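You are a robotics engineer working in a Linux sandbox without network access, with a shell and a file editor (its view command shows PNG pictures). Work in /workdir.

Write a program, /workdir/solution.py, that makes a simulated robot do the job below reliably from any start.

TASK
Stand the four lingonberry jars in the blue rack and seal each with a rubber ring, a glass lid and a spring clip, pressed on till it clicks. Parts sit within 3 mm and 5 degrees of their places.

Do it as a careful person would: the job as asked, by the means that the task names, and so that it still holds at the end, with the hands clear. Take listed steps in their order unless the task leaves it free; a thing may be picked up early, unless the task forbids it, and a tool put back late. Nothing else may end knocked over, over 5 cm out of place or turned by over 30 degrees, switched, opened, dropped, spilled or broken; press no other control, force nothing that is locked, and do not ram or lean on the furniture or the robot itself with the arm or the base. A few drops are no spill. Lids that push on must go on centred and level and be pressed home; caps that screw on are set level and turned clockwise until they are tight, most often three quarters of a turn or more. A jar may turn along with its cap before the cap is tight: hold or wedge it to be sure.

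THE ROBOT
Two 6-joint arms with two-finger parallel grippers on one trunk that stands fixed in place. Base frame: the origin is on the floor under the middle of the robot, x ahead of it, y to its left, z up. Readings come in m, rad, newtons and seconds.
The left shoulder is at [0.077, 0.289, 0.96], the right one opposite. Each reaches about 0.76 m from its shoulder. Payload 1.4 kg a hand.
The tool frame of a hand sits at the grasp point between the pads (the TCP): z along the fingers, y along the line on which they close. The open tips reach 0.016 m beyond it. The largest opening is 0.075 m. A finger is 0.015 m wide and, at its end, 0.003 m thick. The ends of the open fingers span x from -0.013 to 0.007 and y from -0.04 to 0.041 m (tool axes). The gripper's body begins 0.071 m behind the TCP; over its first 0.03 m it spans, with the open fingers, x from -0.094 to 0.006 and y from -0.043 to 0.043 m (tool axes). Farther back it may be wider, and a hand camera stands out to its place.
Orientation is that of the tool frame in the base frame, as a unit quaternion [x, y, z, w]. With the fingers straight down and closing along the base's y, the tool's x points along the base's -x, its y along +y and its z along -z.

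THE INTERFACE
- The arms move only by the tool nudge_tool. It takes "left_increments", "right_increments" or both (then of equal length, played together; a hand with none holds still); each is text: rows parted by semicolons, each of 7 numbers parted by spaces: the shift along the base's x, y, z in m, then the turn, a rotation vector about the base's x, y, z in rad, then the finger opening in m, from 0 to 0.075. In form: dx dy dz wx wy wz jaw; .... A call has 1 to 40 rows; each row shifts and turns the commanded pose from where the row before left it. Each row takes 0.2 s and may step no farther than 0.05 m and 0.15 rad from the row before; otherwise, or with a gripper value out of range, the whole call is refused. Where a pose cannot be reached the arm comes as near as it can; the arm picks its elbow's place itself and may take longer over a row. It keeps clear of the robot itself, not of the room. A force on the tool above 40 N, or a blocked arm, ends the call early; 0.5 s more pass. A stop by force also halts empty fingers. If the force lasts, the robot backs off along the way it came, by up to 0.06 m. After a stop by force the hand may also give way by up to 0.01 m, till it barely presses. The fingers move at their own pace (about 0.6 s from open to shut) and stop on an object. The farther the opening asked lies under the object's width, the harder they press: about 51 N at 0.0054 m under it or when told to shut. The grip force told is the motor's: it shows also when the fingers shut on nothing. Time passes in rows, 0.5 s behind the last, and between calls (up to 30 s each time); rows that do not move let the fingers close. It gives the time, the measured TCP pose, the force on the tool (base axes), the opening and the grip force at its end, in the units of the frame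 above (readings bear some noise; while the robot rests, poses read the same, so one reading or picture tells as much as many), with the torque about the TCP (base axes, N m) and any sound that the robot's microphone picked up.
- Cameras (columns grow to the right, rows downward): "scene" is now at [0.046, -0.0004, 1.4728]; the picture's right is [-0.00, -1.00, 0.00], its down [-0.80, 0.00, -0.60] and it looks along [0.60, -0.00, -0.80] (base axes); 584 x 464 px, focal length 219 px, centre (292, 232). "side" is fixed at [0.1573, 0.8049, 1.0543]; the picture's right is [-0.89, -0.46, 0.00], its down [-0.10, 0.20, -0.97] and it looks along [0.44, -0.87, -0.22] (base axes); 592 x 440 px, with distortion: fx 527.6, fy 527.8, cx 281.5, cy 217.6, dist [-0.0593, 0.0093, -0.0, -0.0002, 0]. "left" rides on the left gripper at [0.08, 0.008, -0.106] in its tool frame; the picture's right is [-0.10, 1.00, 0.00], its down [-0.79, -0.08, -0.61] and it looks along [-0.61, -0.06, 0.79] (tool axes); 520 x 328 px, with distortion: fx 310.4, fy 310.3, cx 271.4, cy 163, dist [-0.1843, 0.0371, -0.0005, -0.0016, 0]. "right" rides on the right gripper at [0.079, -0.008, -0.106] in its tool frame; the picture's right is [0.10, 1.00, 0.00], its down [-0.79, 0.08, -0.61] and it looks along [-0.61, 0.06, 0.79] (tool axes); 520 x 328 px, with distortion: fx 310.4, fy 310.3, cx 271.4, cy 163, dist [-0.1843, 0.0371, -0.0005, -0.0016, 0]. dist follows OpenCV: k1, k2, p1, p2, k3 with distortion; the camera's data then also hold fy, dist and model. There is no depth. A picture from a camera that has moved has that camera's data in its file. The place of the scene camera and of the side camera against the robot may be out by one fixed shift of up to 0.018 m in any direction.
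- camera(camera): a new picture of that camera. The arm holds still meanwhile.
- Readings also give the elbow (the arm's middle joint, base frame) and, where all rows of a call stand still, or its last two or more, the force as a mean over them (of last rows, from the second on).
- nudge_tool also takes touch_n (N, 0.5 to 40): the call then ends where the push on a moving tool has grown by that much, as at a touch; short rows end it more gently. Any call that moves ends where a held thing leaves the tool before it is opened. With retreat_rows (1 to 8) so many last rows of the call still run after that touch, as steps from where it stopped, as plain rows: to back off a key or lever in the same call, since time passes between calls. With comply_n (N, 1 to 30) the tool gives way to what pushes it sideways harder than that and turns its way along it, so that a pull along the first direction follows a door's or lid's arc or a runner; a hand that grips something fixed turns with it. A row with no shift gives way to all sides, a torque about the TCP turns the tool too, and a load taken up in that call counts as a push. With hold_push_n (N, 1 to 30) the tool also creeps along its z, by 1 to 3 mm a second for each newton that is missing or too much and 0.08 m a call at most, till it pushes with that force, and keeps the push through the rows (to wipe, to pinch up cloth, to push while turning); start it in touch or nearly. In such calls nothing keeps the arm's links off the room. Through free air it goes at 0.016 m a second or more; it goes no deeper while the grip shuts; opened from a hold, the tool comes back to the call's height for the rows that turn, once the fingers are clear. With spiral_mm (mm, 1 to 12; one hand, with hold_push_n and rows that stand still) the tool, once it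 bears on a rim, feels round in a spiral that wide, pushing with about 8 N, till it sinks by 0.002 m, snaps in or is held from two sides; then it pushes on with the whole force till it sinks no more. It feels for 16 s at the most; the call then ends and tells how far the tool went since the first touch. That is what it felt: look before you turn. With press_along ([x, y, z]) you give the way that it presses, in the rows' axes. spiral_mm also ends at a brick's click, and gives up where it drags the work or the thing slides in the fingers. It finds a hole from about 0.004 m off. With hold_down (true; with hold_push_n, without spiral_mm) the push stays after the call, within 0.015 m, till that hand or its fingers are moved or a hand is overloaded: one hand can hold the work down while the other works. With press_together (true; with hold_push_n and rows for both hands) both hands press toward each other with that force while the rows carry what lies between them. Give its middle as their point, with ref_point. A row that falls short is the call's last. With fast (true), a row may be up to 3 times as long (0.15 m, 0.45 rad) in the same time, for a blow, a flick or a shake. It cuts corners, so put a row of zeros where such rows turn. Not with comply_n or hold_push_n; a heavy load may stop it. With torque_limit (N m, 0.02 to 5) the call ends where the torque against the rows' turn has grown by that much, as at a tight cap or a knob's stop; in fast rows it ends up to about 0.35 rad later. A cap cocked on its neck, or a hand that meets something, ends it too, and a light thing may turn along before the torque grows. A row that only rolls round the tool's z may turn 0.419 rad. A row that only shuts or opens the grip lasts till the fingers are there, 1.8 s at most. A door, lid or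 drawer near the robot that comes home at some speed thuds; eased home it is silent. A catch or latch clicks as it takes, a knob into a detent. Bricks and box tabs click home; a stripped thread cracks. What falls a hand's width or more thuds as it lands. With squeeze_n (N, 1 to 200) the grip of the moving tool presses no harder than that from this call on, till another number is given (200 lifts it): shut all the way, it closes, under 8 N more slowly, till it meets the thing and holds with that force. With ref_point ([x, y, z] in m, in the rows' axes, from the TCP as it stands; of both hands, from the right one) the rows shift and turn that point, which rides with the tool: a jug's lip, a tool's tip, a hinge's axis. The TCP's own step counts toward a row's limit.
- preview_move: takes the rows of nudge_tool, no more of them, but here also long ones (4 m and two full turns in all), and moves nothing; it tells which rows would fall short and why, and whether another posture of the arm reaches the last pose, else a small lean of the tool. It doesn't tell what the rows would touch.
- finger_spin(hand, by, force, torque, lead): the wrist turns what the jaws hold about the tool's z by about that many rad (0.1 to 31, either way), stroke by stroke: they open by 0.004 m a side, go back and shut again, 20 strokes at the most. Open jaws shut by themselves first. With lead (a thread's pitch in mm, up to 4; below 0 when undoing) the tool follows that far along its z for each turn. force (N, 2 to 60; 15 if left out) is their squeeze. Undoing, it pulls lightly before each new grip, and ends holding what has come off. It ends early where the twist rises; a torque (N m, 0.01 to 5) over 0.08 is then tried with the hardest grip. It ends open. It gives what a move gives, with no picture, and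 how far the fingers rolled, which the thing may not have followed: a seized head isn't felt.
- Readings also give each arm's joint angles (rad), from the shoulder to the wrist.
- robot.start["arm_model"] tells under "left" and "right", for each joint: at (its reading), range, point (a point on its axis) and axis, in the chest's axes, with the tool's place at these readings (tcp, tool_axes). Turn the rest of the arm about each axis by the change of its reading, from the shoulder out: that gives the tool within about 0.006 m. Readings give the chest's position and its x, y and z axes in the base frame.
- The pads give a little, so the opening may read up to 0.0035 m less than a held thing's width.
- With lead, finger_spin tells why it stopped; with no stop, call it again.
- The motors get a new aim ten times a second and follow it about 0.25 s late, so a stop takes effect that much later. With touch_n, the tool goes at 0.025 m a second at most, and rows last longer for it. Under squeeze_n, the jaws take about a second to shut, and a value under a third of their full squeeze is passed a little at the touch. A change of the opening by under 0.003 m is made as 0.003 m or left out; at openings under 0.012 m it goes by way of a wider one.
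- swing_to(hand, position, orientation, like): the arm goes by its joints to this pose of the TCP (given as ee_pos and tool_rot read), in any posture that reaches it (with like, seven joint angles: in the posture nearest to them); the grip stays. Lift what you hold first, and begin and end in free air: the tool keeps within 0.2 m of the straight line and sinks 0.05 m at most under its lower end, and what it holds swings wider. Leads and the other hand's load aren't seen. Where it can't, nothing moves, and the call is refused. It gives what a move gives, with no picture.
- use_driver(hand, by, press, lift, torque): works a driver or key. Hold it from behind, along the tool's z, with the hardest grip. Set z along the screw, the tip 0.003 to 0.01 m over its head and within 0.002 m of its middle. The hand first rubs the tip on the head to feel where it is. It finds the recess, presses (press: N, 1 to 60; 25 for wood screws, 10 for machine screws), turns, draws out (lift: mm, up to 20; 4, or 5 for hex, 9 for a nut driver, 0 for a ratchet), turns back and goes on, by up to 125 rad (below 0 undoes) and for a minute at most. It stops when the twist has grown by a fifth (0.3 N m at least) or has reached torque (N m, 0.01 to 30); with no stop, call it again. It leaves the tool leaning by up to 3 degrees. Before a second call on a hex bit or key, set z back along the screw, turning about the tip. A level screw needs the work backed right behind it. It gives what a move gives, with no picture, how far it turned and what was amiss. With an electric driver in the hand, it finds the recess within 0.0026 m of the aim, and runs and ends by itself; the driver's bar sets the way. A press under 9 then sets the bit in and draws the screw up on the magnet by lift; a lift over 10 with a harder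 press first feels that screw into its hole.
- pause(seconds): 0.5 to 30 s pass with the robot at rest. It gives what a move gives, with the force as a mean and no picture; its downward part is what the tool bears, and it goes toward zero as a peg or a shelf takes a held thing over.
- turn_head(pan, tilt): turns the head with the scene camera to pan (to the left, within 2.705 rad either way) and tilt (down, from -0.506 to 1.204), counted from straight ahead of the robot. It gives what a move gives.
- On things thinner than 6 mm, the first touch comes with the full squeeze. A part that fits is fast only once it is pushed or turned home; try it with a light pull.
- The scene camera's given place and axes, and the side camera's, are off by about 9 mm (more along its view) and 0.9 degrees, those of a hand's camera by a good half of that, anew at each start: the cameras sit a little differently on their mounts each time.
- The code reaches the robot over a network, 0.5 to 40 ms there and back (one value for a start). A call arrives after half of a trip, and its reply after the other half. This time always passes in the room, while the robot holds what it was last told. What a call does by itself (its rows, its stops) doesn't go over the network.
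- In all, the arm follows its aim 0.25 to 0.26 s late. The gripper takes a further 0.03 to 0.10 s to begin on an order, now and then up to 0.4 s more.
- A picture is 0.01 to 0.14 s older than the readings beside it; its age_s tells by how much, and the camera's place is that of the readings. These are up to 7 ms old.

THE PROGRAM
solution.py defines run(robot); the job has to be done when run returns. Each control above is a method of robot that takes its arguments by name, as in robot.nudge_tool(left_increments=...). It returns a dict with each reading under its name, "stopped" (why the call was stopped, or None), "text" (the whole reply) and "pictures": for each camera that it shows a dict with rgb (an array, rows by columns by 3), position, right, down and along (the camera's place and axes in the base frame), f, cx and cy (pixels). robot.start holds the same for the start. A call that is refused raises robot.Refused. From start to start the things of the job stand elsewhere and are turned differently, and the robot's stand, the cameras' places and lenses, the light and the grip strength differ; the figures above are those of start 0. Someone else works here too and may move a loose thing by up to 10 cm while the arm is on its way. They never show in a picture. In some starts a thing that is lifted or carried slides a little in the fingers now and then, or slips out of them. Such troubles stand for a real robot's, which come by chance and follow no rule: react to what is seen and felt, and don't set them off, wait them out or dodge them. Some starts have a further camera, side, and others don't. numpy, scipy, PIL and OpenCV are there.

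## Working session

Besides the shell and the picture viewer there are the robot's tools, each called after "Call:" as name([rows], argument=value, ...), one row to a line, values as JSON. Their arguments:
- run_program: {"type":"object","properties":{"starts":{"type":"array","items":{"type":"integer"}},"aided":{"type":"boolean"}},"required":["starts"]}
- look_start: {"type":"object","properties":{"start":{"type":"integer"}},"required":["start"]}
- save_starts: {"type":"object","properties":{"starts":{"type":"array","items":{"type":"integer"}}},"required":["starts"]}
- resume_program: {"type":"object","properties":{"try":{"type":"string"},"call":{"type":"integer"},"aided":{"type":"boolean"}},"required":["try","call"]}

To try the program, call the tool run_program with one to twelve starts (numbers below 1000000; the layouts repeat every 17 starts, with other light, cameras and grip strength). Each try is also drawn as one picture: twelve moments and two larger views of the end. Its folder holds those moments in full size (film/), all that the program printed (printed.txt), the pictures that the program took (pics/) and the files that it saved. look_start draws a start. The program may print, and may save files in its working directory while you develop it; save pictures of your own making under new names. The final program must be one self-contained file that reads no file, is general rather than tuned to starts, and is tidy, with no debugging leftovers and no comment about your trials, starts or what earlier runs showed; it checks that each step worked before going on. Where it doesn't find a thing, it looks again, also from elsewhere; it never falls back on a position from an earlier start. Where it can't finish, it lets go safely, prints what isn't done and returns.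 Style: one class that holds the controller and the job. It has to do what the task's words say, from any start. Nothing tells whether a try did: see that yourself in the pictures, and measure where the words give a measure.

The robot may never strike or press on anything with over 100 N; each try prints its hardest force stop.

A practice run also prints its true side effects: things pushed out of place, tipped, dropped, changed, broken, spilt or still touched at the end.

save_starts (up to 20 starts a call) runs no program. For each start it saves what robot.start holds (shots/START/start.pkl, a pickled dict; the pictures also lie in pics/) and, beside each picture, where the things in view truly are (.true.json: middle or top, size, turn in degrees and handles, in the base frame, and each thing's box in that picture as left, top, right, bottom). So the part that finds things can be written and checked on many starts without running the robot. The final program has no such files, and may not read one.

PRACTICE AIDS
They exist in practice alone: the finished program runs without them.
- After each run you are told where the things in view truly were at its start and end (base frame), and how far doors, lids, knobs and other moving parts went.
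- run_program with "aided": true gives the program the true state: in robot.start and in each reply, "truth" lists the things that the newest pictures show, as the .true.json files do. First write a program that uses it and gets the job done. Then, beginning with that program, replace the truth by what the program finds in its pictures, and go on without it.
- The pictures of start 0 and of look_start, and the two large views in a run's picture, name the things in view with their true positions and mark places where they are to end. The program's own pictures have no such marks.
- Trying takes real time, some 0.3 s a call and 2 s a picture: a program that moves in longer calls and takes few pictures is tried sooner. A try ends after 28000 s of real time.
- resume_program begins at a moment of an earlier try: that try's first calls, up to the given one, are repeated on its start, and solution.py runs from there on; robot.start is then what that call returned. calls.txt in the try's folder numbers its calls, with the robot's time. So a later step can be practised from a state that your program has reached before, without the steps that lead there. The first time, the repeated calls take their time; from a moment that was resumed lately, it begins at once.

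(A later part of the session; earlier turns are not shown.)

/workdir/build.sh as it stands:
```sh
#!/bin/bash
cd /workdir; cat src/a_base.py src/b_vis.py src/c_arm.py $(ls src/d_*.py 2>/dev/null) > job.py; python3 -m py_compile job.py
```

```bash
cd /workdir && ./build.sh && cat src/a_base.py
```

```text
"""Stands four jars in a rack and seals each with a rubber ring, a glass lid and a spring clip."""
from contextlib import suppress
from itertools import permutations, product
from types import SimpleNamespace as Record

import cv2
import numpy as np
from scipy.spatial.transform import Rotation

X, Y, UP = np.eye(3)
FINGERS_DOWN = np.diag([-1.0, 1.0, -1.0])
DEG = np.pi / 180
MM = 0.001

# The arm: link lengths, joint ranges, and the joints' dead bands (rad) and stiffness (N m per rad).
UPPER_ARM, FOREARM, FOREARM_BEND, WRIST = 0.264, np.hypot(0.245, 0.06), np.arctan2(0.06, 0.245), 0.074
WRIST_TO_TCP = np.array([0.044, 0.0, 0.1663])
JOINT_LOW = np.array([-2.5, -1.53, 0.04, -1.53, 0.04, -2.05])
JOINT_HIGH = np.array([2.5, 2.05, 3.05, 1.53, 3.1, 2.05])
DEAD_BAND = np.array([0.005, 0.016, -0.012, 0.011, 0.009, 0.007])
STIFFNESS = np.array([80.0, 80.0, 80.0, 10.0, 10.0, 10.0])
FADE = (1.7, 1.5, 1.3, 1.15, 1.0, 0.85, 0.7)

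# The hand in its tool frame. A finger's outline is (x, thickness, z), round from the back of the pad.
OPEN = 0.075
FINGER = MM * np.array([(-35.9, 0, -30), (-29.2, 0, -20), (-22.4, 0, -10), (-16, 0, 0), (-9.4, 0, 8), (-1.9, 0, 16),
                        (9, 0, 16), (9, 2.7, 16), (9, 4.7, 5), (9, 6.2, -5), (9, 8.8, -15), (9, 13.2, -25),
                        (9, 17.3, -35), (9, 21.4, -45)])
FINGER_ROOT = MM * np.array([(-63, 0, -38), (-94, 0, -50), (-94, 22, -68), (9, 22, -68), (9, 0, -68)])
PAD, PAD_END, PIVOT = MM * np.array([(2.5, 0.0, 9.0), (4.0, 0.0, 13.0), (-2.0, 0.0, -7.0)])
LEANS = np.arange(-40, 56, 5) * DEG
PALM = MM * np.array([(x, y, -68) for x in (-100, 6) for y in (-64, 64)])
HAND = MM * np.array([(x, y, z) for x in (-94, -60, -27, 6) for y in (-55, -18, 18, 55) for z in (-71, -101)]
                     + [(88 + x, y, -117 + z) for x in (-20, 0, 20) for y in (-22, 0, 22) for z in (-20, 0, 20)]
                     + [(x, 0, -125) for x in (20, 45)])
BASE_FRONT, BASE_TOP = 0.170, 0.890

# Heights in the base frame, and the rack.
TABLE, BOARD, ON_PUCK, PLATE = 0.740, 0.750, 0.766, 0.746
PLATE_RADIUS, WELL_OFFSET, RIM_OUTER, RIM_INNER, RIM_HEIGHT = 0.110, 0.050, 0.0317, 0.0278, 0.014

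# The table within the arms' reach, as a grid of places to be searched.
SPOTS = np.array([[(x, y, BOARD) for y in np.arange(-0.7, 0.71, 0.02)] for x in np.arange(0.2, 0.73, 0.02)])

# The parts in the order in which they go on. Heights count from a part's underside: `seat` is where that lies in the
# finished rack, `top` the height of its most telling outline, and `tips` that of the fingertips that hold it. At `hover`
# over its seat it is clear of what lies below, and if it stops at `caught` it has met something. `approach` and `widths`
# are the hand's opening before and in the grip, and `sides` is where it is gripped (0: across its middle). `sure` is
# the least score that shows the part somewhere on the table, `shown` the least one that shows it in its place.
PARTS = {"jar": Record(seat=0.7475, top=0.061, tips=0.047, hover=0.028, caught=0.0065, approach=OPEN,
                       widths=(0.049, 0.062), sides=(0,), rolls=(-14, -7, 0, 7, 14), force=25, sure=0.5, shown=0.38),
         "ring": Record(seat=0.812, top=0.002, tips=-0.005, hover=0.024, caught=0.0, approach=0.018,
                        widths=(0.002, 0.011), sides=(-1, 1), rolls=(-14, 0, 14), force=200, sure=0.62, shown=0.7),
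         "lid": Record(seat=0.8145, top=0.011, tips=-0.001, hover=0.02, caught=0.005, approach=OPEN,
                       widths=(0.049, 0.059), sides=(0,), rolls=(0,), force=20, sure=0.62, shown=0.55),
         "clip": Record(seat=0.8045, top=0.026, tips=0.030, hover=0.036, caught=0.014, approach=0.05,
                        widths=(0.01, 0.018), sides=(0,), rolls=(0,), force=15, sure=0.54, shown=0.46)}
NECK_TOP = 0.8205

# How far the rack may be expected to shift and turn from a guessed pose.
UPRIGHT = [0.01, 0.01, 0.0005, 0.003, 0.003, 0.1]

# A move that costs more than this is not made.
AWKWARD = 60

# A ring: the radius of its wall's middle, the opening that just pinches it, and how it hangs when it is off its seat.
WALL, RING_PINCH, HANG_SHIFT, HANG = 0.025, 0.0568, 0.009, 31 * DEG


# ---------------------------------------------------------------- geometry

def turn(vector):
    """The rotation matrix of a rotation vector."""
    return cv2.Rodrigues(np.asarray(vector, float))[0]


def turn_between(first, second):
    """The rotation vector, in base axes, that takes one orientation to another."""
    return cv2.Rodrigues(second @ first.T)[0].ravel()


def from_quaternion(quaternion):
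    return Rotation.from_quat(quaternion).as_matrix()


def unit(vectors):
    return vectors / (np.linalg.norm(vectors, axis=-1, keepdims=True) + 1e-12)


def flat(vector):
    return np.array([vector[0], vector[1], 0.0])


def apart(first, second):
    """The horizontal distance between two points."""
    return np.hypot(first[0] - second[0], first[1] - second[1])


def angle_between(first, second):
    return np.arccos(np.clip(first @ second, -1, 1))


def tilt_to(axis):
    """The smallest rotation that takes the vertical to this axis."""
    return turn(unit(np.cross(UP, axis)) * angle_between(UP, axis))


def circle(count, radius=1.0, height=0.0):
    angles = np.arange(count) * 2 * np.pi / count
    return np.stack([radius * np.cos(angles), radius * np.sin(angles), np.full(count, height)], 1)


def hand_frame(yaw, lean):
    """Fingers down, leaning by `lean` toward the direction `yaw`, with the camera behind them."""
    return turn(UP * yaw) @ turn(-Y * lean) @ FINGERS_DOWN


def across(yaw):
    """The direction in which the fingers close at this yaw."""
    return np.array([-np.sin(yaw), np.cos(yaw), 0.0])


def grasp_pose(tips, position, axis, yaw, lean, side=0):
    """The tool pose that holds a part with its axis through the middle of the pads or, with a side, by its wall there.
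    A wall that slopes across the fingers is met half way."""
    hand, pad = hand_frame(yaw, lean), PAD_END if side else PAD
    tilt = tilt_to(unit(axis - 0.5 * abs(side) * (axis @ across(yaw)) * across(yaw)))
    height = tips + np.max((pad - FINGER[5:7]) @ hand[2])
    return position + side * WALL * tilt_to(axis) @ across(yaw) + tilt @ (UP * height - hand @ pad), tilt @ hand


def tips_height(position, frame):
    return position[2] + np.min(FINGER[5:7] @ frame[2])


def solve(residual, x, spread, scale, rounds=2):
    """Robust Gauss-Newton fit of x, which is expected within `spread` of zero."""
    for _ in range(rounds):
        errors = residual(x)
        slopes = np.stack([(residual(x + 0.01 * step) - errors) / 0.01 for step in np.diag(spread)], 1)
        weights = 1 / (scale ** 2 + errors ** 2)
        normal = slopes.T @ (slopes * weights[:, None]) + np.eye(len(x))
        x = x - spread * np.linalg.solve(normal, slopes.T @ (weights * errors) + x / spread)
    return x


# ---------------------------------------------------------------- kinematics (side: +1 left, -1 right)

def shoulder(side):
    return np.array([0.06, 0.3 * side, 0.96])


def bearing(side, point):
    offset = point - shoulder(side)
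    return np.arctan2(offset[1], offset[0])


def chain(side, q):
    """The places of shoulder, elbow, wrist and hand, and the tool's orientation."""
    slope = q[1] + q[2] - np.pi / 2
    pitch = slope + q[3] - np.pi / 2
    swing = turn(UP * -side * q[0])
    links = [(0.02, 0, 0), (UPPER_ARM * np.sin(q[1]), 0, UPPER_ARM * np.cos(q[1])),
             (FOREARM * np.cos(FOREARM_BEND - slope), 0, FOREARM * np.sin(FOREARM_BEND - slope)),
             (-WRIST * np.sin(pitch), 0, -WRIST * np.cos(pitch))]
    frame = swing @ turn(Y * pitch) @ turn(X * side * (q[4] - np.pi / 2)) @ turn(UP * side * q[5]) @ FINGERS_DOWN
    return shoulder(side) + np.cumsum(links, 0) @ swing.T, frame


def forward(side, q):
    places, frame = chain(side, q)
    return places[3] + frame @ WRIST_TO_TCP, frame


def inverse(side, position, frame):
    """The joint angles for a tool pose, and how much farther the elbow could stretch."""
    hand = position - frame @ WRIST_TO_TCP - shoulder(side)
    swing = np.arctan2(hand[1], hand[0])
    local = turn(UP * -swing) @ frame @ FINGERS_DOWN
    pitch = np.arctan2(local[0, 2], local[2, 2])
    out = np.hypot(hand[0], hand[1]) + WRIST * np.sin(pitch) - 0.02
    high = hand[2] + WRIST * np.cos(pitch)
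    span = np.hypot(out, high)
    cosine = (span ** 2 + UPPER_ARM ** 2 - FOREARM ** 2) / (2 * span * UPPER_ARM)
    upper = np.arctan2(high, out) + np.arccos(np.clip(cosine, -1, 1))
    slope = FOREARM_BEND - np.arctan2(high - UPPER_ARM * np.sin(upper), out - UPPER_ARM * np.cos(upper))
    q = [-side * swing, np.pi / 2 - upper, slope + upper, np.pi / 2 + pitch - slope,
         np.pi / 2 - side * np.arcsin(np.clip(local[1, 2], -1, 1)), side * np.arctan2(local[1, 0], local[1, 1])]
    return np.array(q), UPPER_ARM + FOREARM - span


def weight_torques(side, q):
    """Roughly what each joint bears of the arm's own weight, in units of 10 N m."""
    places, frame = chain(side, q)
    swing = turn(UP * -side * q[0])
    pitch = q[1] + q[2] + q[3] - np.pi
    axes = np.array([UP, swing[:, 1], swing[:, 1], swing[:, 1], side * swing @ turn(Y * pitch)[:, 0], -side * frame[:, 2]])
    centres = np.array([places[:2].mean(0), places[1:3].mean(0), places[3], places[3] + 0.06 * frame[:, 2]])
    borne = np.array([1.3, 1.0, 0.45, 0.9]) * (np.arange(6)[:, None] <= np.array([1, 2, 3, 5]))
    levers = borne @ centres - borne.sum(1)[:, None] * places[[0, 0, 1, 2, 3, 3]]
    return 0.981 * (levers[:, 0] * axes[:, 1] - levers[:, 1] * axes[:, 0])


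def joint_errors(side, q, flaws):
    """How far the links lie from the motors' readings. flaws: six offsets, six compliances, the base's shift."""
    return flaws[:6] + flaws[6:12] * weight_torques(side, q)


def true_pose(side, q, flaws):
    position, frame = forward(side, q + joint_errors(side, q, flaws))
    return position + flaws[12:], frame


def pad_moves(side, q):
    """How the middle of the pads moves with each joint."""
    places = [position + frame @ PAD for position, frame in (forward(side, q + step) for step in 1e-4 * np.eye(7, 6))]
    return (np.array(places[:6]) - places[6]) / 1e-4


def dither(side, q):
    """A joint step that breaks every joint's friction while the pads nearly stay where they are."""
    moves = pad_moves(side, q)
    step = DEAD_BAND.copy()
    step[1] += 0.035 * max(np.linalg.norm(moves[0]) - 0.3, 0)
    step[4] *= -np.sign(moves[0] @ moves[4])
    step[3] *= -np.sign(moves[3] @ (step[1:3] @ moves[1:3]))
    return step


# ---------------------------------------------------------------- pictures

def make_view(picture):
    return Record(rgb=np.asarray(picture["rgb"], np.float32), origin=np.array(picture["position"], float),
                  axes=np.array([picture["right"], picture["down"], picture["along"]], float).T,
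                  focal=np.array([picture["f"], picture.get("fy", picture["f"])]),
                  centre=np.array([picture["cx"], picture["cy"]], float),
                  lens=np.array(picture.get("dist", np.zeros(5)), float),
                  hidden=np.zeros(np.shape(picture["rgb"])[:2], np.uint8))


def changed(record, **fields):
    return Record(**{**vars(record), **fields})


def project(view, points):
    local = (points - view.origin) @ view.axes
    x, y = np.moveaxis(local[..., :2] / np.maximum(local[..., 2:], 0.01), -1, 0)
    k1, k2, p1, p2, k3 = view.lens
    r2 = np.minimum(x * x + y * y, 2.5)
    radial = 1 + r2 * (k1 + r2 * (k2 + r2 * k3))
    bent = [x * radial + 2 * p1 * x * y + p2 * (r2 + 2 * x * x), y * radial + p1 * (r2 + 2 * y * y) + 2 * p2 * x * y]
    return np.stack(bent, -1) * view.focal + view.centre


def on_level(view, pixels, height):
    """Where the rays through these pixels meet a horizontal plane."""
    pixels = np.asarray(pixels, float)
    plain = cv2.undistortPointsIter(((pixels - view.centre) / view.focal).reshape(-1, 1, 2), np.eye(3), view.lens,
                                    None, None, (cv2.TERM_CRITERIA_COUNT, 20, 0)).reshape(pixels.shape)
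    rays = np.concatenate([plain, np.ones_like(plain[..., :1])], -1) @ view.axes.T
    return view.origin + rays * (height - view.origin[2]) / np.minimum(rays[..., 2:], -0.01)


def sample(image, pixels):
    grid = np.clip(pixels, -9, 9999).reshape(-1, pixels.shape[-2], 2).astype(np.float32)
    values = cv2.remap(image, grid, None, cv2.INTER_LINEAR, borderMode=cv2.BORDER_REPLICATE)
    return values.reshape(pixels.shape[:-1] + image.shape[2:])


def in_sight(view, pixels):
    rows, columns = view.hidden.shape
    inside = (pixels.min(-1) > 3) & (pixels[..., 0] < columns - 4) & (pixels[..., 1] < rows - 4)
    return inside & (sample(view.hidden, pixels) == 0)


def paint(mask, view, points):
    """Fills the outline of a convex body."""
    pixels = np.clip(project(view, points), -4000, 4000).round().astype(np.int32)
    cv2.fillConvexPoly(mask, cv2.convexHull(pixels), 255)


def find_edges(view, pixels, normals, reach, tone):
    """Looks along each normal for the place where `tone` falls most (without one: where the colour changes most).
    Gives how far along it lies, and how strong it is."""
    steps = np.arange(-reach - 4, reach + 4.1, 0.5)
    across = normals[:, ::-1] * (-1, 1)
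    lines = pixels[:, None] + normals[:, None] * steps[:, None]
    colours = sum(sample(view.rgb, lines + across[:, None] * shift) for shift in (-1, 0, 1)) / 3
    if tone is None:
        levels = np.log(colours + 15)
        falls = np.linalg.norm(levels[:, 5:-11] - levels[:, 11:-5], axis=2)
    else:
        levels = tone(colours)
        falls = levels[:, 4:-12] - levels[:, 12:-4]
    each = np.arange(len(pixels))
    best = np.argmax(falls * (1 - 0.3 * (steps[8:-8] / reach) ** 2), 1)
    near = best[:, None] + np.arange(4, 13)
    change = unit(colours[each, best + 4] - colours[each, best + 12])
    slopes = np.einsum("ntc,nc->nt", colours[each[:, None], near - 1] - colours[each[:, None], near + 1], change)
    weights = np.maximum(slopes - 0.5 * slopes.max(1, keepdims=True), 0) + 1e-9
    offsets = (weights * steps[near]).sum(1) / weights.sum(1)
    return offsets, falls[each, best] * in_sight(view, pixels + normals * offsets[:, None])


def trace(view, outline, position, frame, reach):
    """Finds a body's edges near where they should be. `outline(eye)` gives, in the body's own frame, curves as
    (points, tangents, tone, least strength); a curve runs anticlockwise round its inside as the eye sees it."""
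    found = []
    for points, tangents, tone, least in outline((view.origin - position) @ frame):
        pixels = project(view, position + points @ frame.T)
        along = unit(project(view, position + (points + 1e-4 * unit(tangents)) @ frame.T) - pixels)
        normals = along[:, ::-1] * (-1, 1)
        seen = in_sight(view, pixels) if len(points) else np.zeros(0, bool)
        if seen.any():
            offsets, strength = find_edges(view, pixels[seen], normals[seen], reach, tone)
            found.append((points[seen], pixels[seen] + normals[seen] * offsets[:, None], normals[seen], offsets,
                          strength > least))
    if not found:
        return Record(points=np.zeros((0, 3)), pixels=np.zeros((0, 2)), normals=np.zeros((0, 2)), seen=0, hits=0)
    points, pixels, normals, offsets, good = (np.concatenate(column) for column in zip(*found))
    return Record(points=points[good], pixels=pixels[good], normals=normals[good], seen=len(good),
                  hits=np.sum(good & (np.abs(offsets) < 1.2)))


def align(views, outline, position, frame, spread, reaches):
    """Moves a body from a guessed pose till its outline lies on the edges in the pictures. `spread` is how far it may
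    be expected to shift and turn. Gives the pose, the count of outline points in sight, and the share that fit."""
    x = np.zeros(6)
    for reach in reaches:
        traces = [trace(view, outline, position + x[:3], turn(x[3:]) @ frame, reach) for view in views]

        def residual(x):
            moved = turn(x[3:]) @ frame
            return np.concatenate([((project(view, position + x[:3] + edges.points @ moved.T) - edges.pixels)
                                    * edges.normals).sum(1) for view, edges in zip(views, traces)])

        x = solve(residual, x, np.asarray(spread, float), max(reach / 4, 0.6))
    position, frame = position + x[:3], turn(x[3:]) @ frame
    traces = [trace(view, outline, position, frame, 2) for view in views]
    seen = sum(edges.seen for edges in traces)
    return Record(position=position, frame=frame, seen=seen, fit=sum(edges.hits for edges in traces) / max(seen, 1))


def blobs(mask, least):
    """The pixels of each patch in a mask that has at least this area, largest first."""
    count, labels, stats, _ = cv2.connectedComponentsWithStats(mask.astype(np.uint8))
    order = [i for i in np.argsort(-stats[:, 4]) if i and stats[i, 4] >= least]
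    return [np.argwhere(labels == i)[:, ::-1] for i in order]


def darkness(colours):
    return -np.log(colours.max(-1) + 15)


def blueness(colours):
    return np.log((colours[..., 2] + 12) / (colours[..., 0] + 12))


# ---------------------------------------------------------------- outlines

def finger_outline(opening):
    pieces = [(a + (b - a) * share, b - a) for a, b in zip(FINGER, FINGER[1:]) for share in (0.15, 0.38, 0.62, 0.85)]
    points, tangents = (np.array(column) for column in zip(*pieces))
    curves = [((points + Y * opening / 2) * (1, side, 1), -side * tangents * (1, side, 1), darkness, 0.3)
              for side in (-1, 1)]
    return lambda eye: curves


def finger_points(opening):
    return [(np.vstack([FINGER, FINGER_ROOT]) + Y * opening / 2) * (1, side, 1) for side in (-1, 1)]


def well_places():
    return [WELL_OFFSET * np.array([x, y, 0.0]) for x in (-1, 1) for y in (-1, 1)]


def plate_outline(eye):
    round_ = circle(90)
    far = (PLATE_RADIUS * round_ - eye)[:, :2] * round_[:, :2] @ (1, 1) > 0
    return [(PLATE_RADIUS * round_ + UP * np.where(far, 0, TABLE - PLATE)[:, None], np.cross(UP, round_), blueness, 0.25)]


def rack_outline(eye, tone=None):
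    """The plate's far edge and both sides of each rim, from the middle of the plate's top."""
    round_ = circle(90)
    round_ = round_[(PLATE_RADIUS * round_ - eye)[:, :2] * round_[:, :2] @ (1, 1) > 0]
    curves = [(PLATE_RADIUS * round_, np.cross(UP, round_), tone, 0.15)]
    round_ = circle(36)
    for radius, sense in ((RIM_OUTER, -1), (RIM_INNER, 1)):
        points = np.vstack([well + radius * round_ for well in well_places()])
        outward = np.tile(round_, (4, 1))
        raised = sense * ((points - eye) * outward).sum(1) < 0
        curves.append((points + UP * RIM_HEIGHT * raised[:, None], sense * np.cross(UP, outward), tone, 0.15))
    return curves


def cylinder(radius, bottom, top, count=12):
    return np.vstack([circle(count, radius, bottom), circle(count, radius, top)])


# Each part's bulk in its own frame, whose origin is the middle of its underside.
BODY = {"jar": cylinder(0.029, 0, 0.073), "ring": cylinder(0.029, 0, 0.004), "lid": cylinder(0.028, 0, 0.013),
        "clip": cylinder(0.036, 0, 0.045)}


def drum(eye, radius, bottom, top, creases=False, spacing=0.004):
    """Points and tangents on an upright cylinder's silhouette, and on its near rims if `creases`."""
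    round_ = circle(int(2 * np.pi * radius / spacing) + 8)
    side_seen = round_ @ eye > radius
    points, tangents, outward = [], [], []
    for height, sense in ((bottom, -1), (top, 1)):
        end_seen = sense * (eye[2] - height) > 0
        keep = (side_seen | end_seen) if creases else (side_seen != end_seen)
        points.append(radius * round_[keep] + UP * height)
        tangents.append(np.cross(UP, round_[keep]))
        outward.append(round_[keep] if end_seen else np.tile(UP * sense, (keep.sum(), 1)))
    if np.hypot(*eye[:2]) > 1.5 * radius:
        heights = np.arange(bottom + spacing / 2, top, spacing)[:, None]
        for sense in (-1, 1):
            out = turn(UP * sense * np.arccos(radius / np.hypot(*eye[:2]))) @ unit(flat(eye))
            points.append(radius * out + UP * heights)
            tangents.append(UP + 0 * heights)
            outward.append(out + 0 * heights)
    points, tangents, outward = np.vstack(points), np.vstack(tangents), np.vstack(outward)
    return points, tangents * np.sign((np.cross(tangents, outward) * (points - eye)).sum(1))[:, None]


def crossing(eye, points, height):
    """Where the line from each point to the eye passes this height; far away if it doesn't."""
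    share = (height - points[:, 2:]) / (eye[2] - points[:, 2:] + 1e-9)
    return np.where((share > 1e-3) & (share < 1), points + (eye - points) * share, 9.0)


def unless_behind(eye, curve, *drums):
    """The part of a curve that no drum (radius, bottom, top) hides."""
    points, tangents = curve
    seen = np.ones(len(points), bool)
    for radius, bottom, top in drums:
        for height in np.linspace(bottom, top, int((top - bottom) / 0.005) + 2):
            seen &= np.linalg.norm(crossing(eye, points, height)[:, :2], axis=1) > radius - 0.0002
    return points[seen], tangents[seen]


def hoop(eye, radius, height, spacing=0.004):
    round_ = circle(int(2 * np.pi * radius / spacing) + 8)
    return radius * round_ + UP * height, np.cross(UP, round_) * np.sign(eye[2] - height)


def redness(colours):
    return np.log((colours[..., 0] + 12) / (colours[..., 1] + 12))


def greenness(colours):
    return -redness(colours)


# Drums are (radius, bottom, top) in their part's frame. A clip's leg is a strip along a profile of (radius, 0, height).
FRUIT, HEAP = MM * np.array([(24.4, 4.9, 54.2), (18.2, 54.2, 67.2)])
FLANGE, GLASS = MM * np.array([(29.0, 60.0, 63.1), (26.4, 1.3, 60.0)])
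RING, RING_HOLE = MM * np.array([28.85, 0.6, 2.6]), 0.0225
LID = MM * np.array([27.8, 1.0, 11.3])
KNOB, HUB = MM * np.array([(7.6, 32.2, 44.1), (11.0, 26.5, 27.5)])
LEG, LEG_SIDE = MM * np.array([(11.0, 0, 25.8), (28.1, 0, 25.8), (30.8, 0, 23.0), (30.1, 0, 2.9), (33.9, 0, 0)]), 0.0046

# The convex pieces of each part, for what it hides.
PIECES = {"jar": [BODY["jar"]], "lid": [BODY["lid"]],
          "ring": [cylinder(0.0035, 0, 0.003, 6) + spot for spot in circle(40, WALL)],
          "clip": [cylinder(0.0115, 0.026, 0.045)] + [np.vstack([piece - Y * 0.005, piece + Y * 0.005]) @ turn(UP * yaw * DEG)
                                                      for piece in (LEG[:2], LEG[1:]) for yaw in (0, 120, 240)]}


def only(keep, curve):
    return curve[0][keep], curve[1][keep]


def jar_outline(eye):
    """From above, the glass and the fruit's top. From the side, where the glass hardly shows, the fruit alone. In between,
    glare hides the colour of the fruit's top, and its sides show instead."""
    slope = (eye[2] - HEAP[2]) / (np.hypot(*eye[:2]) + 1e-9)
    fruit, heap = drum(eye, *FRUIT, spacing=0.003), drum(eye, *HEAP, spacing=0.003)
    if slope > 0.4:
        body = unless_behind(eye, hoop(eye, FRUIT[0], FRUIT[2], 0.003), HEAP) if slope > 0.7 else only(fruit[1][:, 2] != 0, fruit)
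        return [(*unless_behind(eye, drum(eye, *FLANGE), FRUIT, HEAP), None, 0.05),
                (*unless_behind(eye, drum(eye, *GLASS), FLANGE), None, 0.05),
                (*body, redness, 0.06), (*hoop(eye, HEAP[0], HEAP[2], 0.003), redness if slope > 0.9 else None, 0.06)]
    beside_heap = np.abs(fruit[0] @ unit(np.cross(UP, eye))) > HEAP[0]
    base = hoop(eye, GLASS[0], GLASS[1], 0.0015)
    base_shows = (base[0] @ flat(eye) > 0.3 * GLASS[0] * np.hypot(*eye[:2])) & (eye[2] < -0.15 * np.hypot(*eye[:2]))
    return [(*only(beside_heap | (fruit[0][:, 2] < FRUIT[2] - 1e-4), fruit), redness, 0.06),
            (*unless_behind(eye, only(heap[0][:, 2] > HEAP[1] + 1e-4, heap), FRUIT), redness, 0.06),
            (*only(base_shows, base), None, 0.12)]


def held_jar_outline(eye):
    """One outline for all the ways in which a jar may hang in the hand, so that their fits can be compared."""
    def open_topped(radius, bottom, top):
        curve = drum(eye, radius, bottom, top, spacing=0.003)
        return only(curve[0][:, 2] < top - 1e-4, curve)

    if eye[2] - HEAP[2] < -0.2 * np.hypot(*eye[:2]):
        return jar_outline(eye)
    heap, flange = drum(eye, *HEAP, spacing=0.003), hoop(eye, FLANGE[0], FLANGE[2])
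    return [(*unless_behind(eye, open_topped(*GLASS), FLANGE), None, 0.05), (*open_topped(*FRUIT), None, 0.06),
            (*only(heap[1][:, 2] != 0, heap), redness, 0.06), (*hoop(eye, HEAP[0], HEAP[2], 0.003), None, 0.06),
            (*only(flange[0] @ flat(eye) > 0, flange), None, 0.05)]


def lid_outline(eye):
    return [(*hoop(eye, LID[0], LID[2], 0.003), greenness, 0.05),
            (*unless_behind(eye, drum(eye, LID[0], 0, LID[1]), (LID[0], 0.003, LID[2])), None, 0.05)]


def ring_outline(eye):
    """The outside, and the near edge of the hole: a peg or a jar's neck may hide the far one."""
    inner, tangents = hoop(eye, RING_HOLE, RING[2] if eye[2] > 0 else RING[1], 0.003)
    near = (inner - eye)[:, :2] * inner[:, :2] @ (1, 1) < 0.2 * RING_HOLE * np.hypot(*eye[:2])
    return [(*drum(eye, *RING, spacing=0.003), redness, 0.08), (inner[near], -tangents[near], redness, 0.08)]


def clip_outline(eye):
    strip = [(a + (b - a) * share + Y * LEG_SIDE * side, b - a) for a, b, count in zip(LEG, LEG[1:], (7, 1, 3, 2))
             for share in (np.arange(count) + 0.5) / count for side in (-1, 1)]
    strip += [(corner + Y * LEG_SIDE * share, Y) for corner in LEG[1:] for share in (-0.4, 0.4)]
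    points, tangents = (np.array(column) for column in zip(*strip))
    turns = [turn(UP * i * 2 * np.pi / 3) for i in range(3)]
    points, tangents = np.vstack([points @ each.T for each in turns]), np.vstack([tangents @ each.T for each in turns])
    covered = np.zeros(len(points), bool)
    for each in turns:
        over = crossing(eye, points, LEG[1, 2]) @ each
        covered |= (over[:, 0] > 0) & (over[:, 0] < LEG[2, 0]) & (np.abs(over[:, 1]) < LEG_SIDE) & (points[:, 2] < LEG[2, 2])
    return [(*unless_behind(eye, only(~covered, (points, tangents)), KNOB, HUB), None, 0.04),
            (*unless_behind(eye, hoop(eye, *HUB[:2]), KNOB), None, 0.04),
            (*drum(eye, *KNOB, creases=True, spacing=0.003), None, 0.04)]


def stack_outline(count):
    """A jar in its well with the first parts on it: `count` is 1 for the jar alone, 2 with its ring, 3 with the lid too."""
    ring_at, lid_at = (UP * (PARTS[kind].seat - PARTS["jar"].seat) for kind in ("ring", "lid"))
    floor = PLATE - PARTS["jar"].seat

    def outline(eye):
        well = [(*unless_behind(eye, drum(eye, RIM_OUTER, floor, floor + RIM_HEIGHT), GLASS, FLANGE), None, 0.1)]
        if count == 1:
            return well + jar_outline(eye)
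        rim, tangents = drum(eye - ring_at, *RING, spacing=0.002)
        curves = [unless_behind(eye, drum(eye, *GLASS), (FLANGE[0], FLANGE[1], lid_at[2])), (rim + ring_at, tangents)]
        if count == 2:
            return well + [(*curve, None, 0.05) for curve in curves + [hoop(eye, HEAP[0], HEAP[2], 0.003)]]
        return well + [(*unless_behind(eye, curve, (LID[0], lid_at[2], lid_at[2] + LID[2])), None, 0.05) for curve in curves] + [
            (*hoop(eye, LID[0], lid_at[2] + LID[2], 0.002), greenness, 0.05)]

    return outline


OUTLINE = {"jar": jar_outline, "ring": ring_outline, "lid": lid_outline, "clip": clip_outline}
```

```bash
cd /workdir && cat src/b_vis.py
```

```text
# ---------------------------------------------------------------- finding things

def blue_disc(view, near, within):
    """The middle of the blue patch that best matches the rack's plate, or None. Cameras differ in how blue it shows."""
    tones, options = blueness(cv2.GaussianBlur(view.rgb, (0, 0), 1)), []
    for least in (0.2, 0.1, 0.0, -0.1):
        blue = cv2.morphologyEx(((tones > least) & (view.hidden == 0)).astype(np.uint8), cv2.MORPH_OPEN, np.ones((3, 3)))
        for pixels in blobs(cv2.morphologyEx(blue, cv2.MORPH_CLOSE, np.ones((5, 5))), 400):
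            rim = on_level(view, cv2.convexHull(pixels.astype(np.int32))[:, 0], PLATE)[:, :2].astype(np.float32)
            middle, radius = cv2.minEnclosingCircle(rim / MM)
            middle = np.r_[np.array(middle) * MM, PLATE]
            mismatch = abs(radius * MM / PLATE_RADIUS - 1) + abs(cv2.contourArea(rim) / (np.pi * PLATE_RADIUS ** 2) - 1)
            if apart(middle, near) < within and mismatch < 0.7 and np.median(tones[pixels[:, 1], pixels[:, 0]]) > 0.15:
                options.append((mismatch + apart(middle, near), middle))
    return min(options, key=lambda option: option[0])[1] if options else None


def find_rack(view, near):
    """The full pose of the empty rack in a picture whose own pose is still rough, or None."""
    middle = blue_disc(view, near, 0.15)
    if middle is None:
        return None
    plate = align([view], plate_outline, middle, np.eye(3), [0.02] * 3 + [0.05, 0.05, 0.001], (20, 12, 8, 5))
    rims = np.vstack([well + circle(24, (RIM_INNER + RIM_OUTER) / 2, RIM_HEIGHT) for well in well_places()])
    blurred = blueness(cv2.GaussianBlur(view.rgb, (0, 0), 2))
    frames = [plate.frame @ turn(UP * yaw) for yaw in np.arange(-45, 45, 3) * DEG]
    frame = min(frames, key=lambda frame: sample(blurred, project(view, plate.position + rims @ frame.T)).mean())
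    found = align([view], lambda eye: rack_outline(eye, blueness), plate.position, frame, [0.02] * 3 + [0.1] * 3,
                  (10, 7, 5, 3, 2, 2))
    return found if found.fit > 0.55 and found.seen > 150 else None


def edge_field(view):
    """For each pixel, the direction of its edge as a doubled angle, scaled from 0 (no edge) to 1 (a clear one)."""
    if not hasattr(view, "field"):
        levels = np.log(view.rgb + 15)
        grey = levels.mean(2, keepdims=True)
        bands = np.dstack([cv2.GaussianBlur(grey, (0, 0), 0.8), 2 * cv2.GaussianBlur(levels - grey, (0, 0), 1.1)])
        across, down = cv2.Sobel(bands, -1, 1, 0), cv2.Sobel(bands, -1, 0, 1)
        power = (across ** 2 + down ** 2).sum(2)
        field = np.dstack([(across ** 2 - down ** 2).sum(2), 2 * (across * down).sum(2)])
        view.field = field / (power + 3 * np.median(power[view.hidden == 0]) + 1e-4)[..., None]
    return view.field * (view.hidden == 0)[..., None]


def template(view, outline, position, frame):
    """A body's outline in a picture: its pixels, and what the edge field should be there."""
    curves = outline((view.origin - position) @ frame)
    points, tangents = np.vstack([curve[0] for curve in curves]), np.vstack([curve[1] for curve in curves])
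    pixels = project(view, position + points @ frame.T)
    along = unit(project(view, position + (points + 1e-4 * unit(tangents)) @ frame.T) - pixels)
    return pixels, np.stack([along[:, 1] ** 2 - along[:, 0] ** 2, -2 * along[:, 0] * along[:, 1]], 1)


def agreement(views, outline, position, frame):
    """How well the pictures' edges run along a body's outline: about 0 by chance, 1 at best."""
    total, count = 0.0, 0.0
    for view in views:
        pixels, wanted = template(view, outline, position, frame)
        seen = in_sight(view, pixels)
        total += (sample(edge_field(view), pixels) * wanted)[seen].sum()
        count += seen.sum() + 0.3 * (~seen).sum()
    return total / count


def slide_over(view, outline, poses, radius):
    """Shifts the outline of each pose over the picture. Gives (agreement, position, frame) at its best shift, best first."""
    pad = 200
    field = cv2.copyMakeBorder(cv2.GaussianBlur(edge_field(view), (0, 0), 1), pad, pad, pad, pad, cv2.BORDER_CONSTANT)
    found = []
    for position, frame in poses:
        middle = position + frame[:, 2] * 0.02
        reach = int(min(radius * view.focal[0] / np.linalg.norm(middle - view.origin), 80)) + 1
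        pixels, wanted = template(view, outline, position, frame)
        scores = np.zeros((2 * reach + 1, 2 * reach + 1), np.float32)
        for (column, row), weights in zip(pixels.round().astype(int) + pad - reach, wanted.astype(np.float32)):
            patch = field[max(row, 0):row + len(scores), max(column, 0):column + len(scores)]
            if patch.shape[:2] == scores.shape:
                scores += patch @ weights
        shift = np.array(np.unravel_index(scores.argmax(), scores.shape))[::-1] - reach
        moved = on_level(view, project(view, middle) + shift, middle[2]) - middle
        found.append((scores.max() / len(pixels), position + moved, frame))
    return sorted(found, key=lambda option: -option[0])


def resting_poses(kind, place):
    """The ways in which a part may rest near this place: level, astride a board's edge, or on its side."""
    place = flat(place)
    if kind == "ring":
        return ([(place + UP * height, np.eye(3)) for height in (ON_PUCK, BOARD, TABLE)]
                + [(place + UP * ON_PUCK, turn(axis * tilt * DEG)) for tilt in (14, 30) for axis in circle(tilt // 2)])
    lean = {"jar": 14, "lid": 17, "clip": 12}[kind] * DEG
    stances = [(place + UP * height, np.eye(3)) for height in (BOARD, TABLE)]
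    stances += [(place + UP * (TABLE + 0.007), turn(axis * lean)) for axis in circle({"jar": 16, "lid": 8, "clip": 6}[kind])]
    if kind == "clip":
        return [(position, frame @ turn(UP * yaw)) for position, frame in stances for yaw in np.arange(0, 120, 10) * DEG]
    if kind == "jar":
        stances = [(place + UP * position[2] - flat(frame[:, 2]) * 0.06, frame) for position, frame in stances]
        stances += [(place + UP * (height + 0.027) - flat(axis) * 0.036, tilt_to(unit(axis + UP * 0.04)))
                    for axis in circle(72) for height in (TABLE, BOARD)]
    return stances


def seated_poses(kind, seat):
    """The ways in which a part may lie on a jar."""
    if kind == "clip":
        return [(seat + UP * rise, turn(UP * yaw)) for rise in (0, 0.008) for yaw in np.arange(0, 120, 10) * DEG]
    return [(seat, np.eye(3))] + [(seat + UP * 0.005, turn(axis * tilt * DEG)) for tilt in (12, 26) for axis in circle(tilt // 2)]


def tilt_of(frame):
    return angle_between(UP, frame[:, 2])


def is_level(frame):
    return tilt_of(frame) < 6 * DEG


def levelled(frame):
    return tilt_to(frame[:, 2]).T @ frame


def top_of(thing):
    return thing.position + thing.frame[:, 2] * PARTS[thing.kind].top


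def middle_of(thing):
    return thing.position + thing.frame @ BODY[thing.kind].mean(0) if is_lying(thing) else top_of(thing)


def is_lying(thing):
    return thing.kind == "jar" and thing.frame[2, 2] < 0.5


def is_on_peg(thing):
    return thing.kind == "ring" and bool(abs(thing.position[2] - ON_PUCK) < 0.008)


def is_stuck(thing):
    """Whether a ring sits on its peg so that no finger gets inside it."""
    return is_on_peg(thing) and (tilt_of(thing.frame) < HANG - 10 * DEG or thing.missed)


def peg_of(ring):
    return flat(ring.position) - flat(ring.frame[:, 2]) * HANG_SHIFT / np.sin(HANG) + UP * ON_PUCK


def hanging(peg, low):
    """The pose of a ring that hangs aslant on this peg, with its low side in this direction."""
    return peg + low * HANG_SHIFT, turn(np.cross(UP, low) * HANG)


def points_of(thing):
    return thing.position + BODY[thing.kind] @ thing.frame.T


def fit_part(views, kind, position, frame, spread, outline=None):
    """Aligns a part's outline and scores how well it fits."""
    outline = outline or OUTLINE[kind]
    found = align(views, outline, position, frame, spread, (4, 3, 2, 2))
    found.kind, found.score = kind, np.sqrt(max(agreement(views, outline, found.position, found.frame), 0) * found.fit)
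    return found


def squareness(view, jar):
    """How much redder a lying jar's outline is in the corners at its foot than in those at its neck."""
    aside = unit(np.cross(UP, (view.origin - jar.position) @ jar.frame)) * (FRUIT[0] + HEAP[0]) / 2
    corners = np.array([[sense * aside + UP * (height + rise) for sense in (-1, 1) for rise in (0, 0.002, 0.004)]
                        for height in (0.008, 0.06)])
    foot, neck = redness(sample(view.rgb, project(view, jar.position + corners @ jar.frame.T))).mean(1)
    return np.clip(foot - neck, -0.4, 0.4)


def locate_jar(view, poses, radius):
    """The best fit of a jar. Its outline says little of its slope, so each stance is fitted nearly as it is."""
    ranked = slide_over(view, jar_outline, poses, radius)
    options = []
    for least, most, count in ((0, 6, 2), (6, 60, 4), (60, 180, 8)):
        stances = [option[1:] for option in ranked if least * DEG <= tilt_of(option[2]) < most * DEG][:count]
        options += [fit_part([view], "jar", *stance, [0.005, 0.005, 0.003, 0.01, 0.01, 0.03]) for stance in stances]
    return max(options, key=lambda jar: jar.score + (0.2 * squareness(view, jar) - 0.05 if is_lying(jar) else 0.03 * is_level(jar.frame)))


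def locate(view, kind, poses, radius, tries=5):
    """The best fit of a part among these poses, each shifted by up to `radius`. A level one is preferred."""
    if kind == "jar":
        return locate_jar(view, poses, radius)
    ranked = slide_over(view, OUTLINE[kind], poses, radius)
    level = [option for option in ranked[tries:] if is_level(option[2])]
    options = [fit_part([view], kind, position, frame, [0.005] * 3 + [0.1] * 3) for _, position, frame in ranked[:tries] + level[:1]]
    return max(options, key=lambda found: found.score + 0.05 * is_level(found.frame)
               - 0.15 * (kind == "ring" and tilt_of(found.frame) > HANG + 5 * DEG))


def at_rest(views, found, heights):
    """Fits a level part again, knowing that it stands at one of these heights. Rounded edges make a part look a little
    smaller, and so lower, than it is."""
    seen_at = found.position[2] + (0.0035 if found.kind == "lid" else 0.0012)
    height = min(heights, key=lambda height: abs(height - seen_at))
    if not is_level(found.frame) or abs(height - seen_at) > 0.008:
        return found
    top, eye, rise = top_of(found), views[-1].origin, PARTS[found.kind].top
    position = eye + (top - eye) * (height + rise - eye[2]) / (top[2] - eye[2]) - UP * rise
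    return fit_part(views, found.kind, position, levelled(found.frame), [0.005, 0.005, 0.0003, 0.003, 0.003, 0.1])


def has_colour(view, found):
    """Whether a jar's fruit and a ring's wall show red, and a lid green, where the fit has them."""
    def red(points, percentile):
        pixels = project(view, found.position + points @ found.frame.T)
        values = redness(sample(view.rgb, pixels))[in_sight(view, pixels)]
        return np.percentile(values, percentile) if len(values) > 8 else np.nan

    on_jar = found.position[2] > PARTS["ring"].seat - 0.015
    if found.kind == "jar":
        return red(np.vstack([cylinder(0.012, 0.055, 0.066), circle(12, 0.012, 0.035)]), 85) > 0.42
    if found.kind == "ring":
        wall = red(circle(24, WALL, RING[2]), 30)
        return wall > 0.25 and (on_jar or wall > red(circle(24, 0.012, RING[2]), 50) + 0.2)
    most = 0.25 if on_jar else np.fmax(0.12, red(circle(24, 0.036), 50) - 0.08)
    return found.kind == "clip" or red(circle(24, 0.0255, LID[2]), 40) < most


def sureness(found):
    return found.score - PARTS[found.kind].sure


def is_credible(view, found):
    return sureness(found) > 0 and has_colour(view, found) and (found.kind != "clip" or tilt_of(found.frame) < 24 * DEG)


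def from_above(view, height):
    """The picture as a map of the table at this height, 2 mm to a cell: the cells' places, colours, and which are seen."""
    places = np.dstack([*np.meshgrid(np.arange(0.15, 0.8, 0.002), np.arange(-0.7, 0.7, 0.002), indexing="ij")])
    places = np.dstack([places, np.full(places.shape[:2], height)])
    pixels = project(view, places)
    offsets = places - view.origin
    facing = (unit(offsets) @ view.axes[:, 2] > 0.6) & (unit(offsets)[..., 2] < -0.55)
    return places, sample(view.rgb, pixels), in_sight(view, pixels) & facing


def well_shown(view):
    """Which places of the table a picture shows from above, near enough, and with room for a part round them."""
    offsets = SPOTS - view.origin
    whole = np.all([in_sight(view, project(view, SPOTS + shift)) for shift in circle(6, 0.03, 0.015)], 0)
    return whole & (unit(offsets)[..., 2] < -0.6) & (unit(offsets) @ view.axes[:, 2] > 0.65) & (np.linalg.norm(offsets, axis=2) < 0.52)


def band_mean(values, seen, inner, outer):
    """The mean of a map's seen cells between two distances, in mm, from each cell."""
    distance = 2 * np.hypot(*np.mgrid[-25:26, -25:26])
    band = ((distance >= inner) & (distance <= outer)).astype(np.float32)
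    weight = cv2.filter2D(seen.astype(np.float32), -1, band)
    return cv2.filter2D((values * seen).astype(np.float32), -1, band) / np.maximum(weight, 1)


def clip_likeness(colours, seen):
    """How well a map's edges form a clip's hub and three arms round each cell."""
    field = edge_field(Record(rgb=colours, hidden=(~seen).astype(np.uint8)))
    above = Record(origin=UP * 10, axes=np.array([Y, X, -UP]).T, focal=np.full(2, 5000.0), centre=np.full(2, 20.0),
                   lens=np.zeros(5))
    best = np.zeros(seen.shape, np.float32)
    for yaw in np.arange(0, 120, 10) * DEG:
        pixels, wanted = template(above, clip_outline, np.zeros(3), turn(UP * yaw))
        top = (np.abs(np.linalg.norm(pixels - 20, axis=1) - 9.5) < 4.3)
        kernel = np.zeros((41, 41, 2), np.float32)
        np.add.at(kernel, tuple(pixels[top].round().astype(int).T[::-1]), wanted[top] / top.sum())
        best = np.maximum(best, sum(cv2.filter2D(field[..., i], -1, kernel[..., i]) for i in (0, 1)))
    return best


def suspects(view, kind):
    """The places on the table that look most like a part of this kind."""
    places, colours, seen = from_above(view, {"jar": 0.795, "ring": 0.765, "lid": 0.757, "clip": 0.772}[kind])
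    if not seen.any():
        return []
    red = np.clip(redness(colours), -0.15, 1.1)
    if kind == "jar":
        likeness = band_mean(red, seen, 0, 15) - band_mean(red, seen, 38, 50) - 0.25
    elif kind == "ring":
        likeness = band_mean(red, seen, 22, 28) - np.maximum(band_mean(red, seen, 0, 17), band_mean(red, seen, 33, 39)) - 0.12
    elif kind == "lid":
        likeness = band_mean(red, seen, 32, 40) - band_mean(red, seen, 0, 26) - 0.02
        likeness *= band_mean(blueness(colours), seen, 0, 26) < 0.35
    else:
        likeness = clip_likeness(colours, seen) - 0.2
    likeness = likeness * seen
    peaks = (likeness > 0) & (likeness == cv2.dilate(likeness, np.ones((35, 35))))
    return list(places[peaks][np.argsort(-likeness[peaks])])
```

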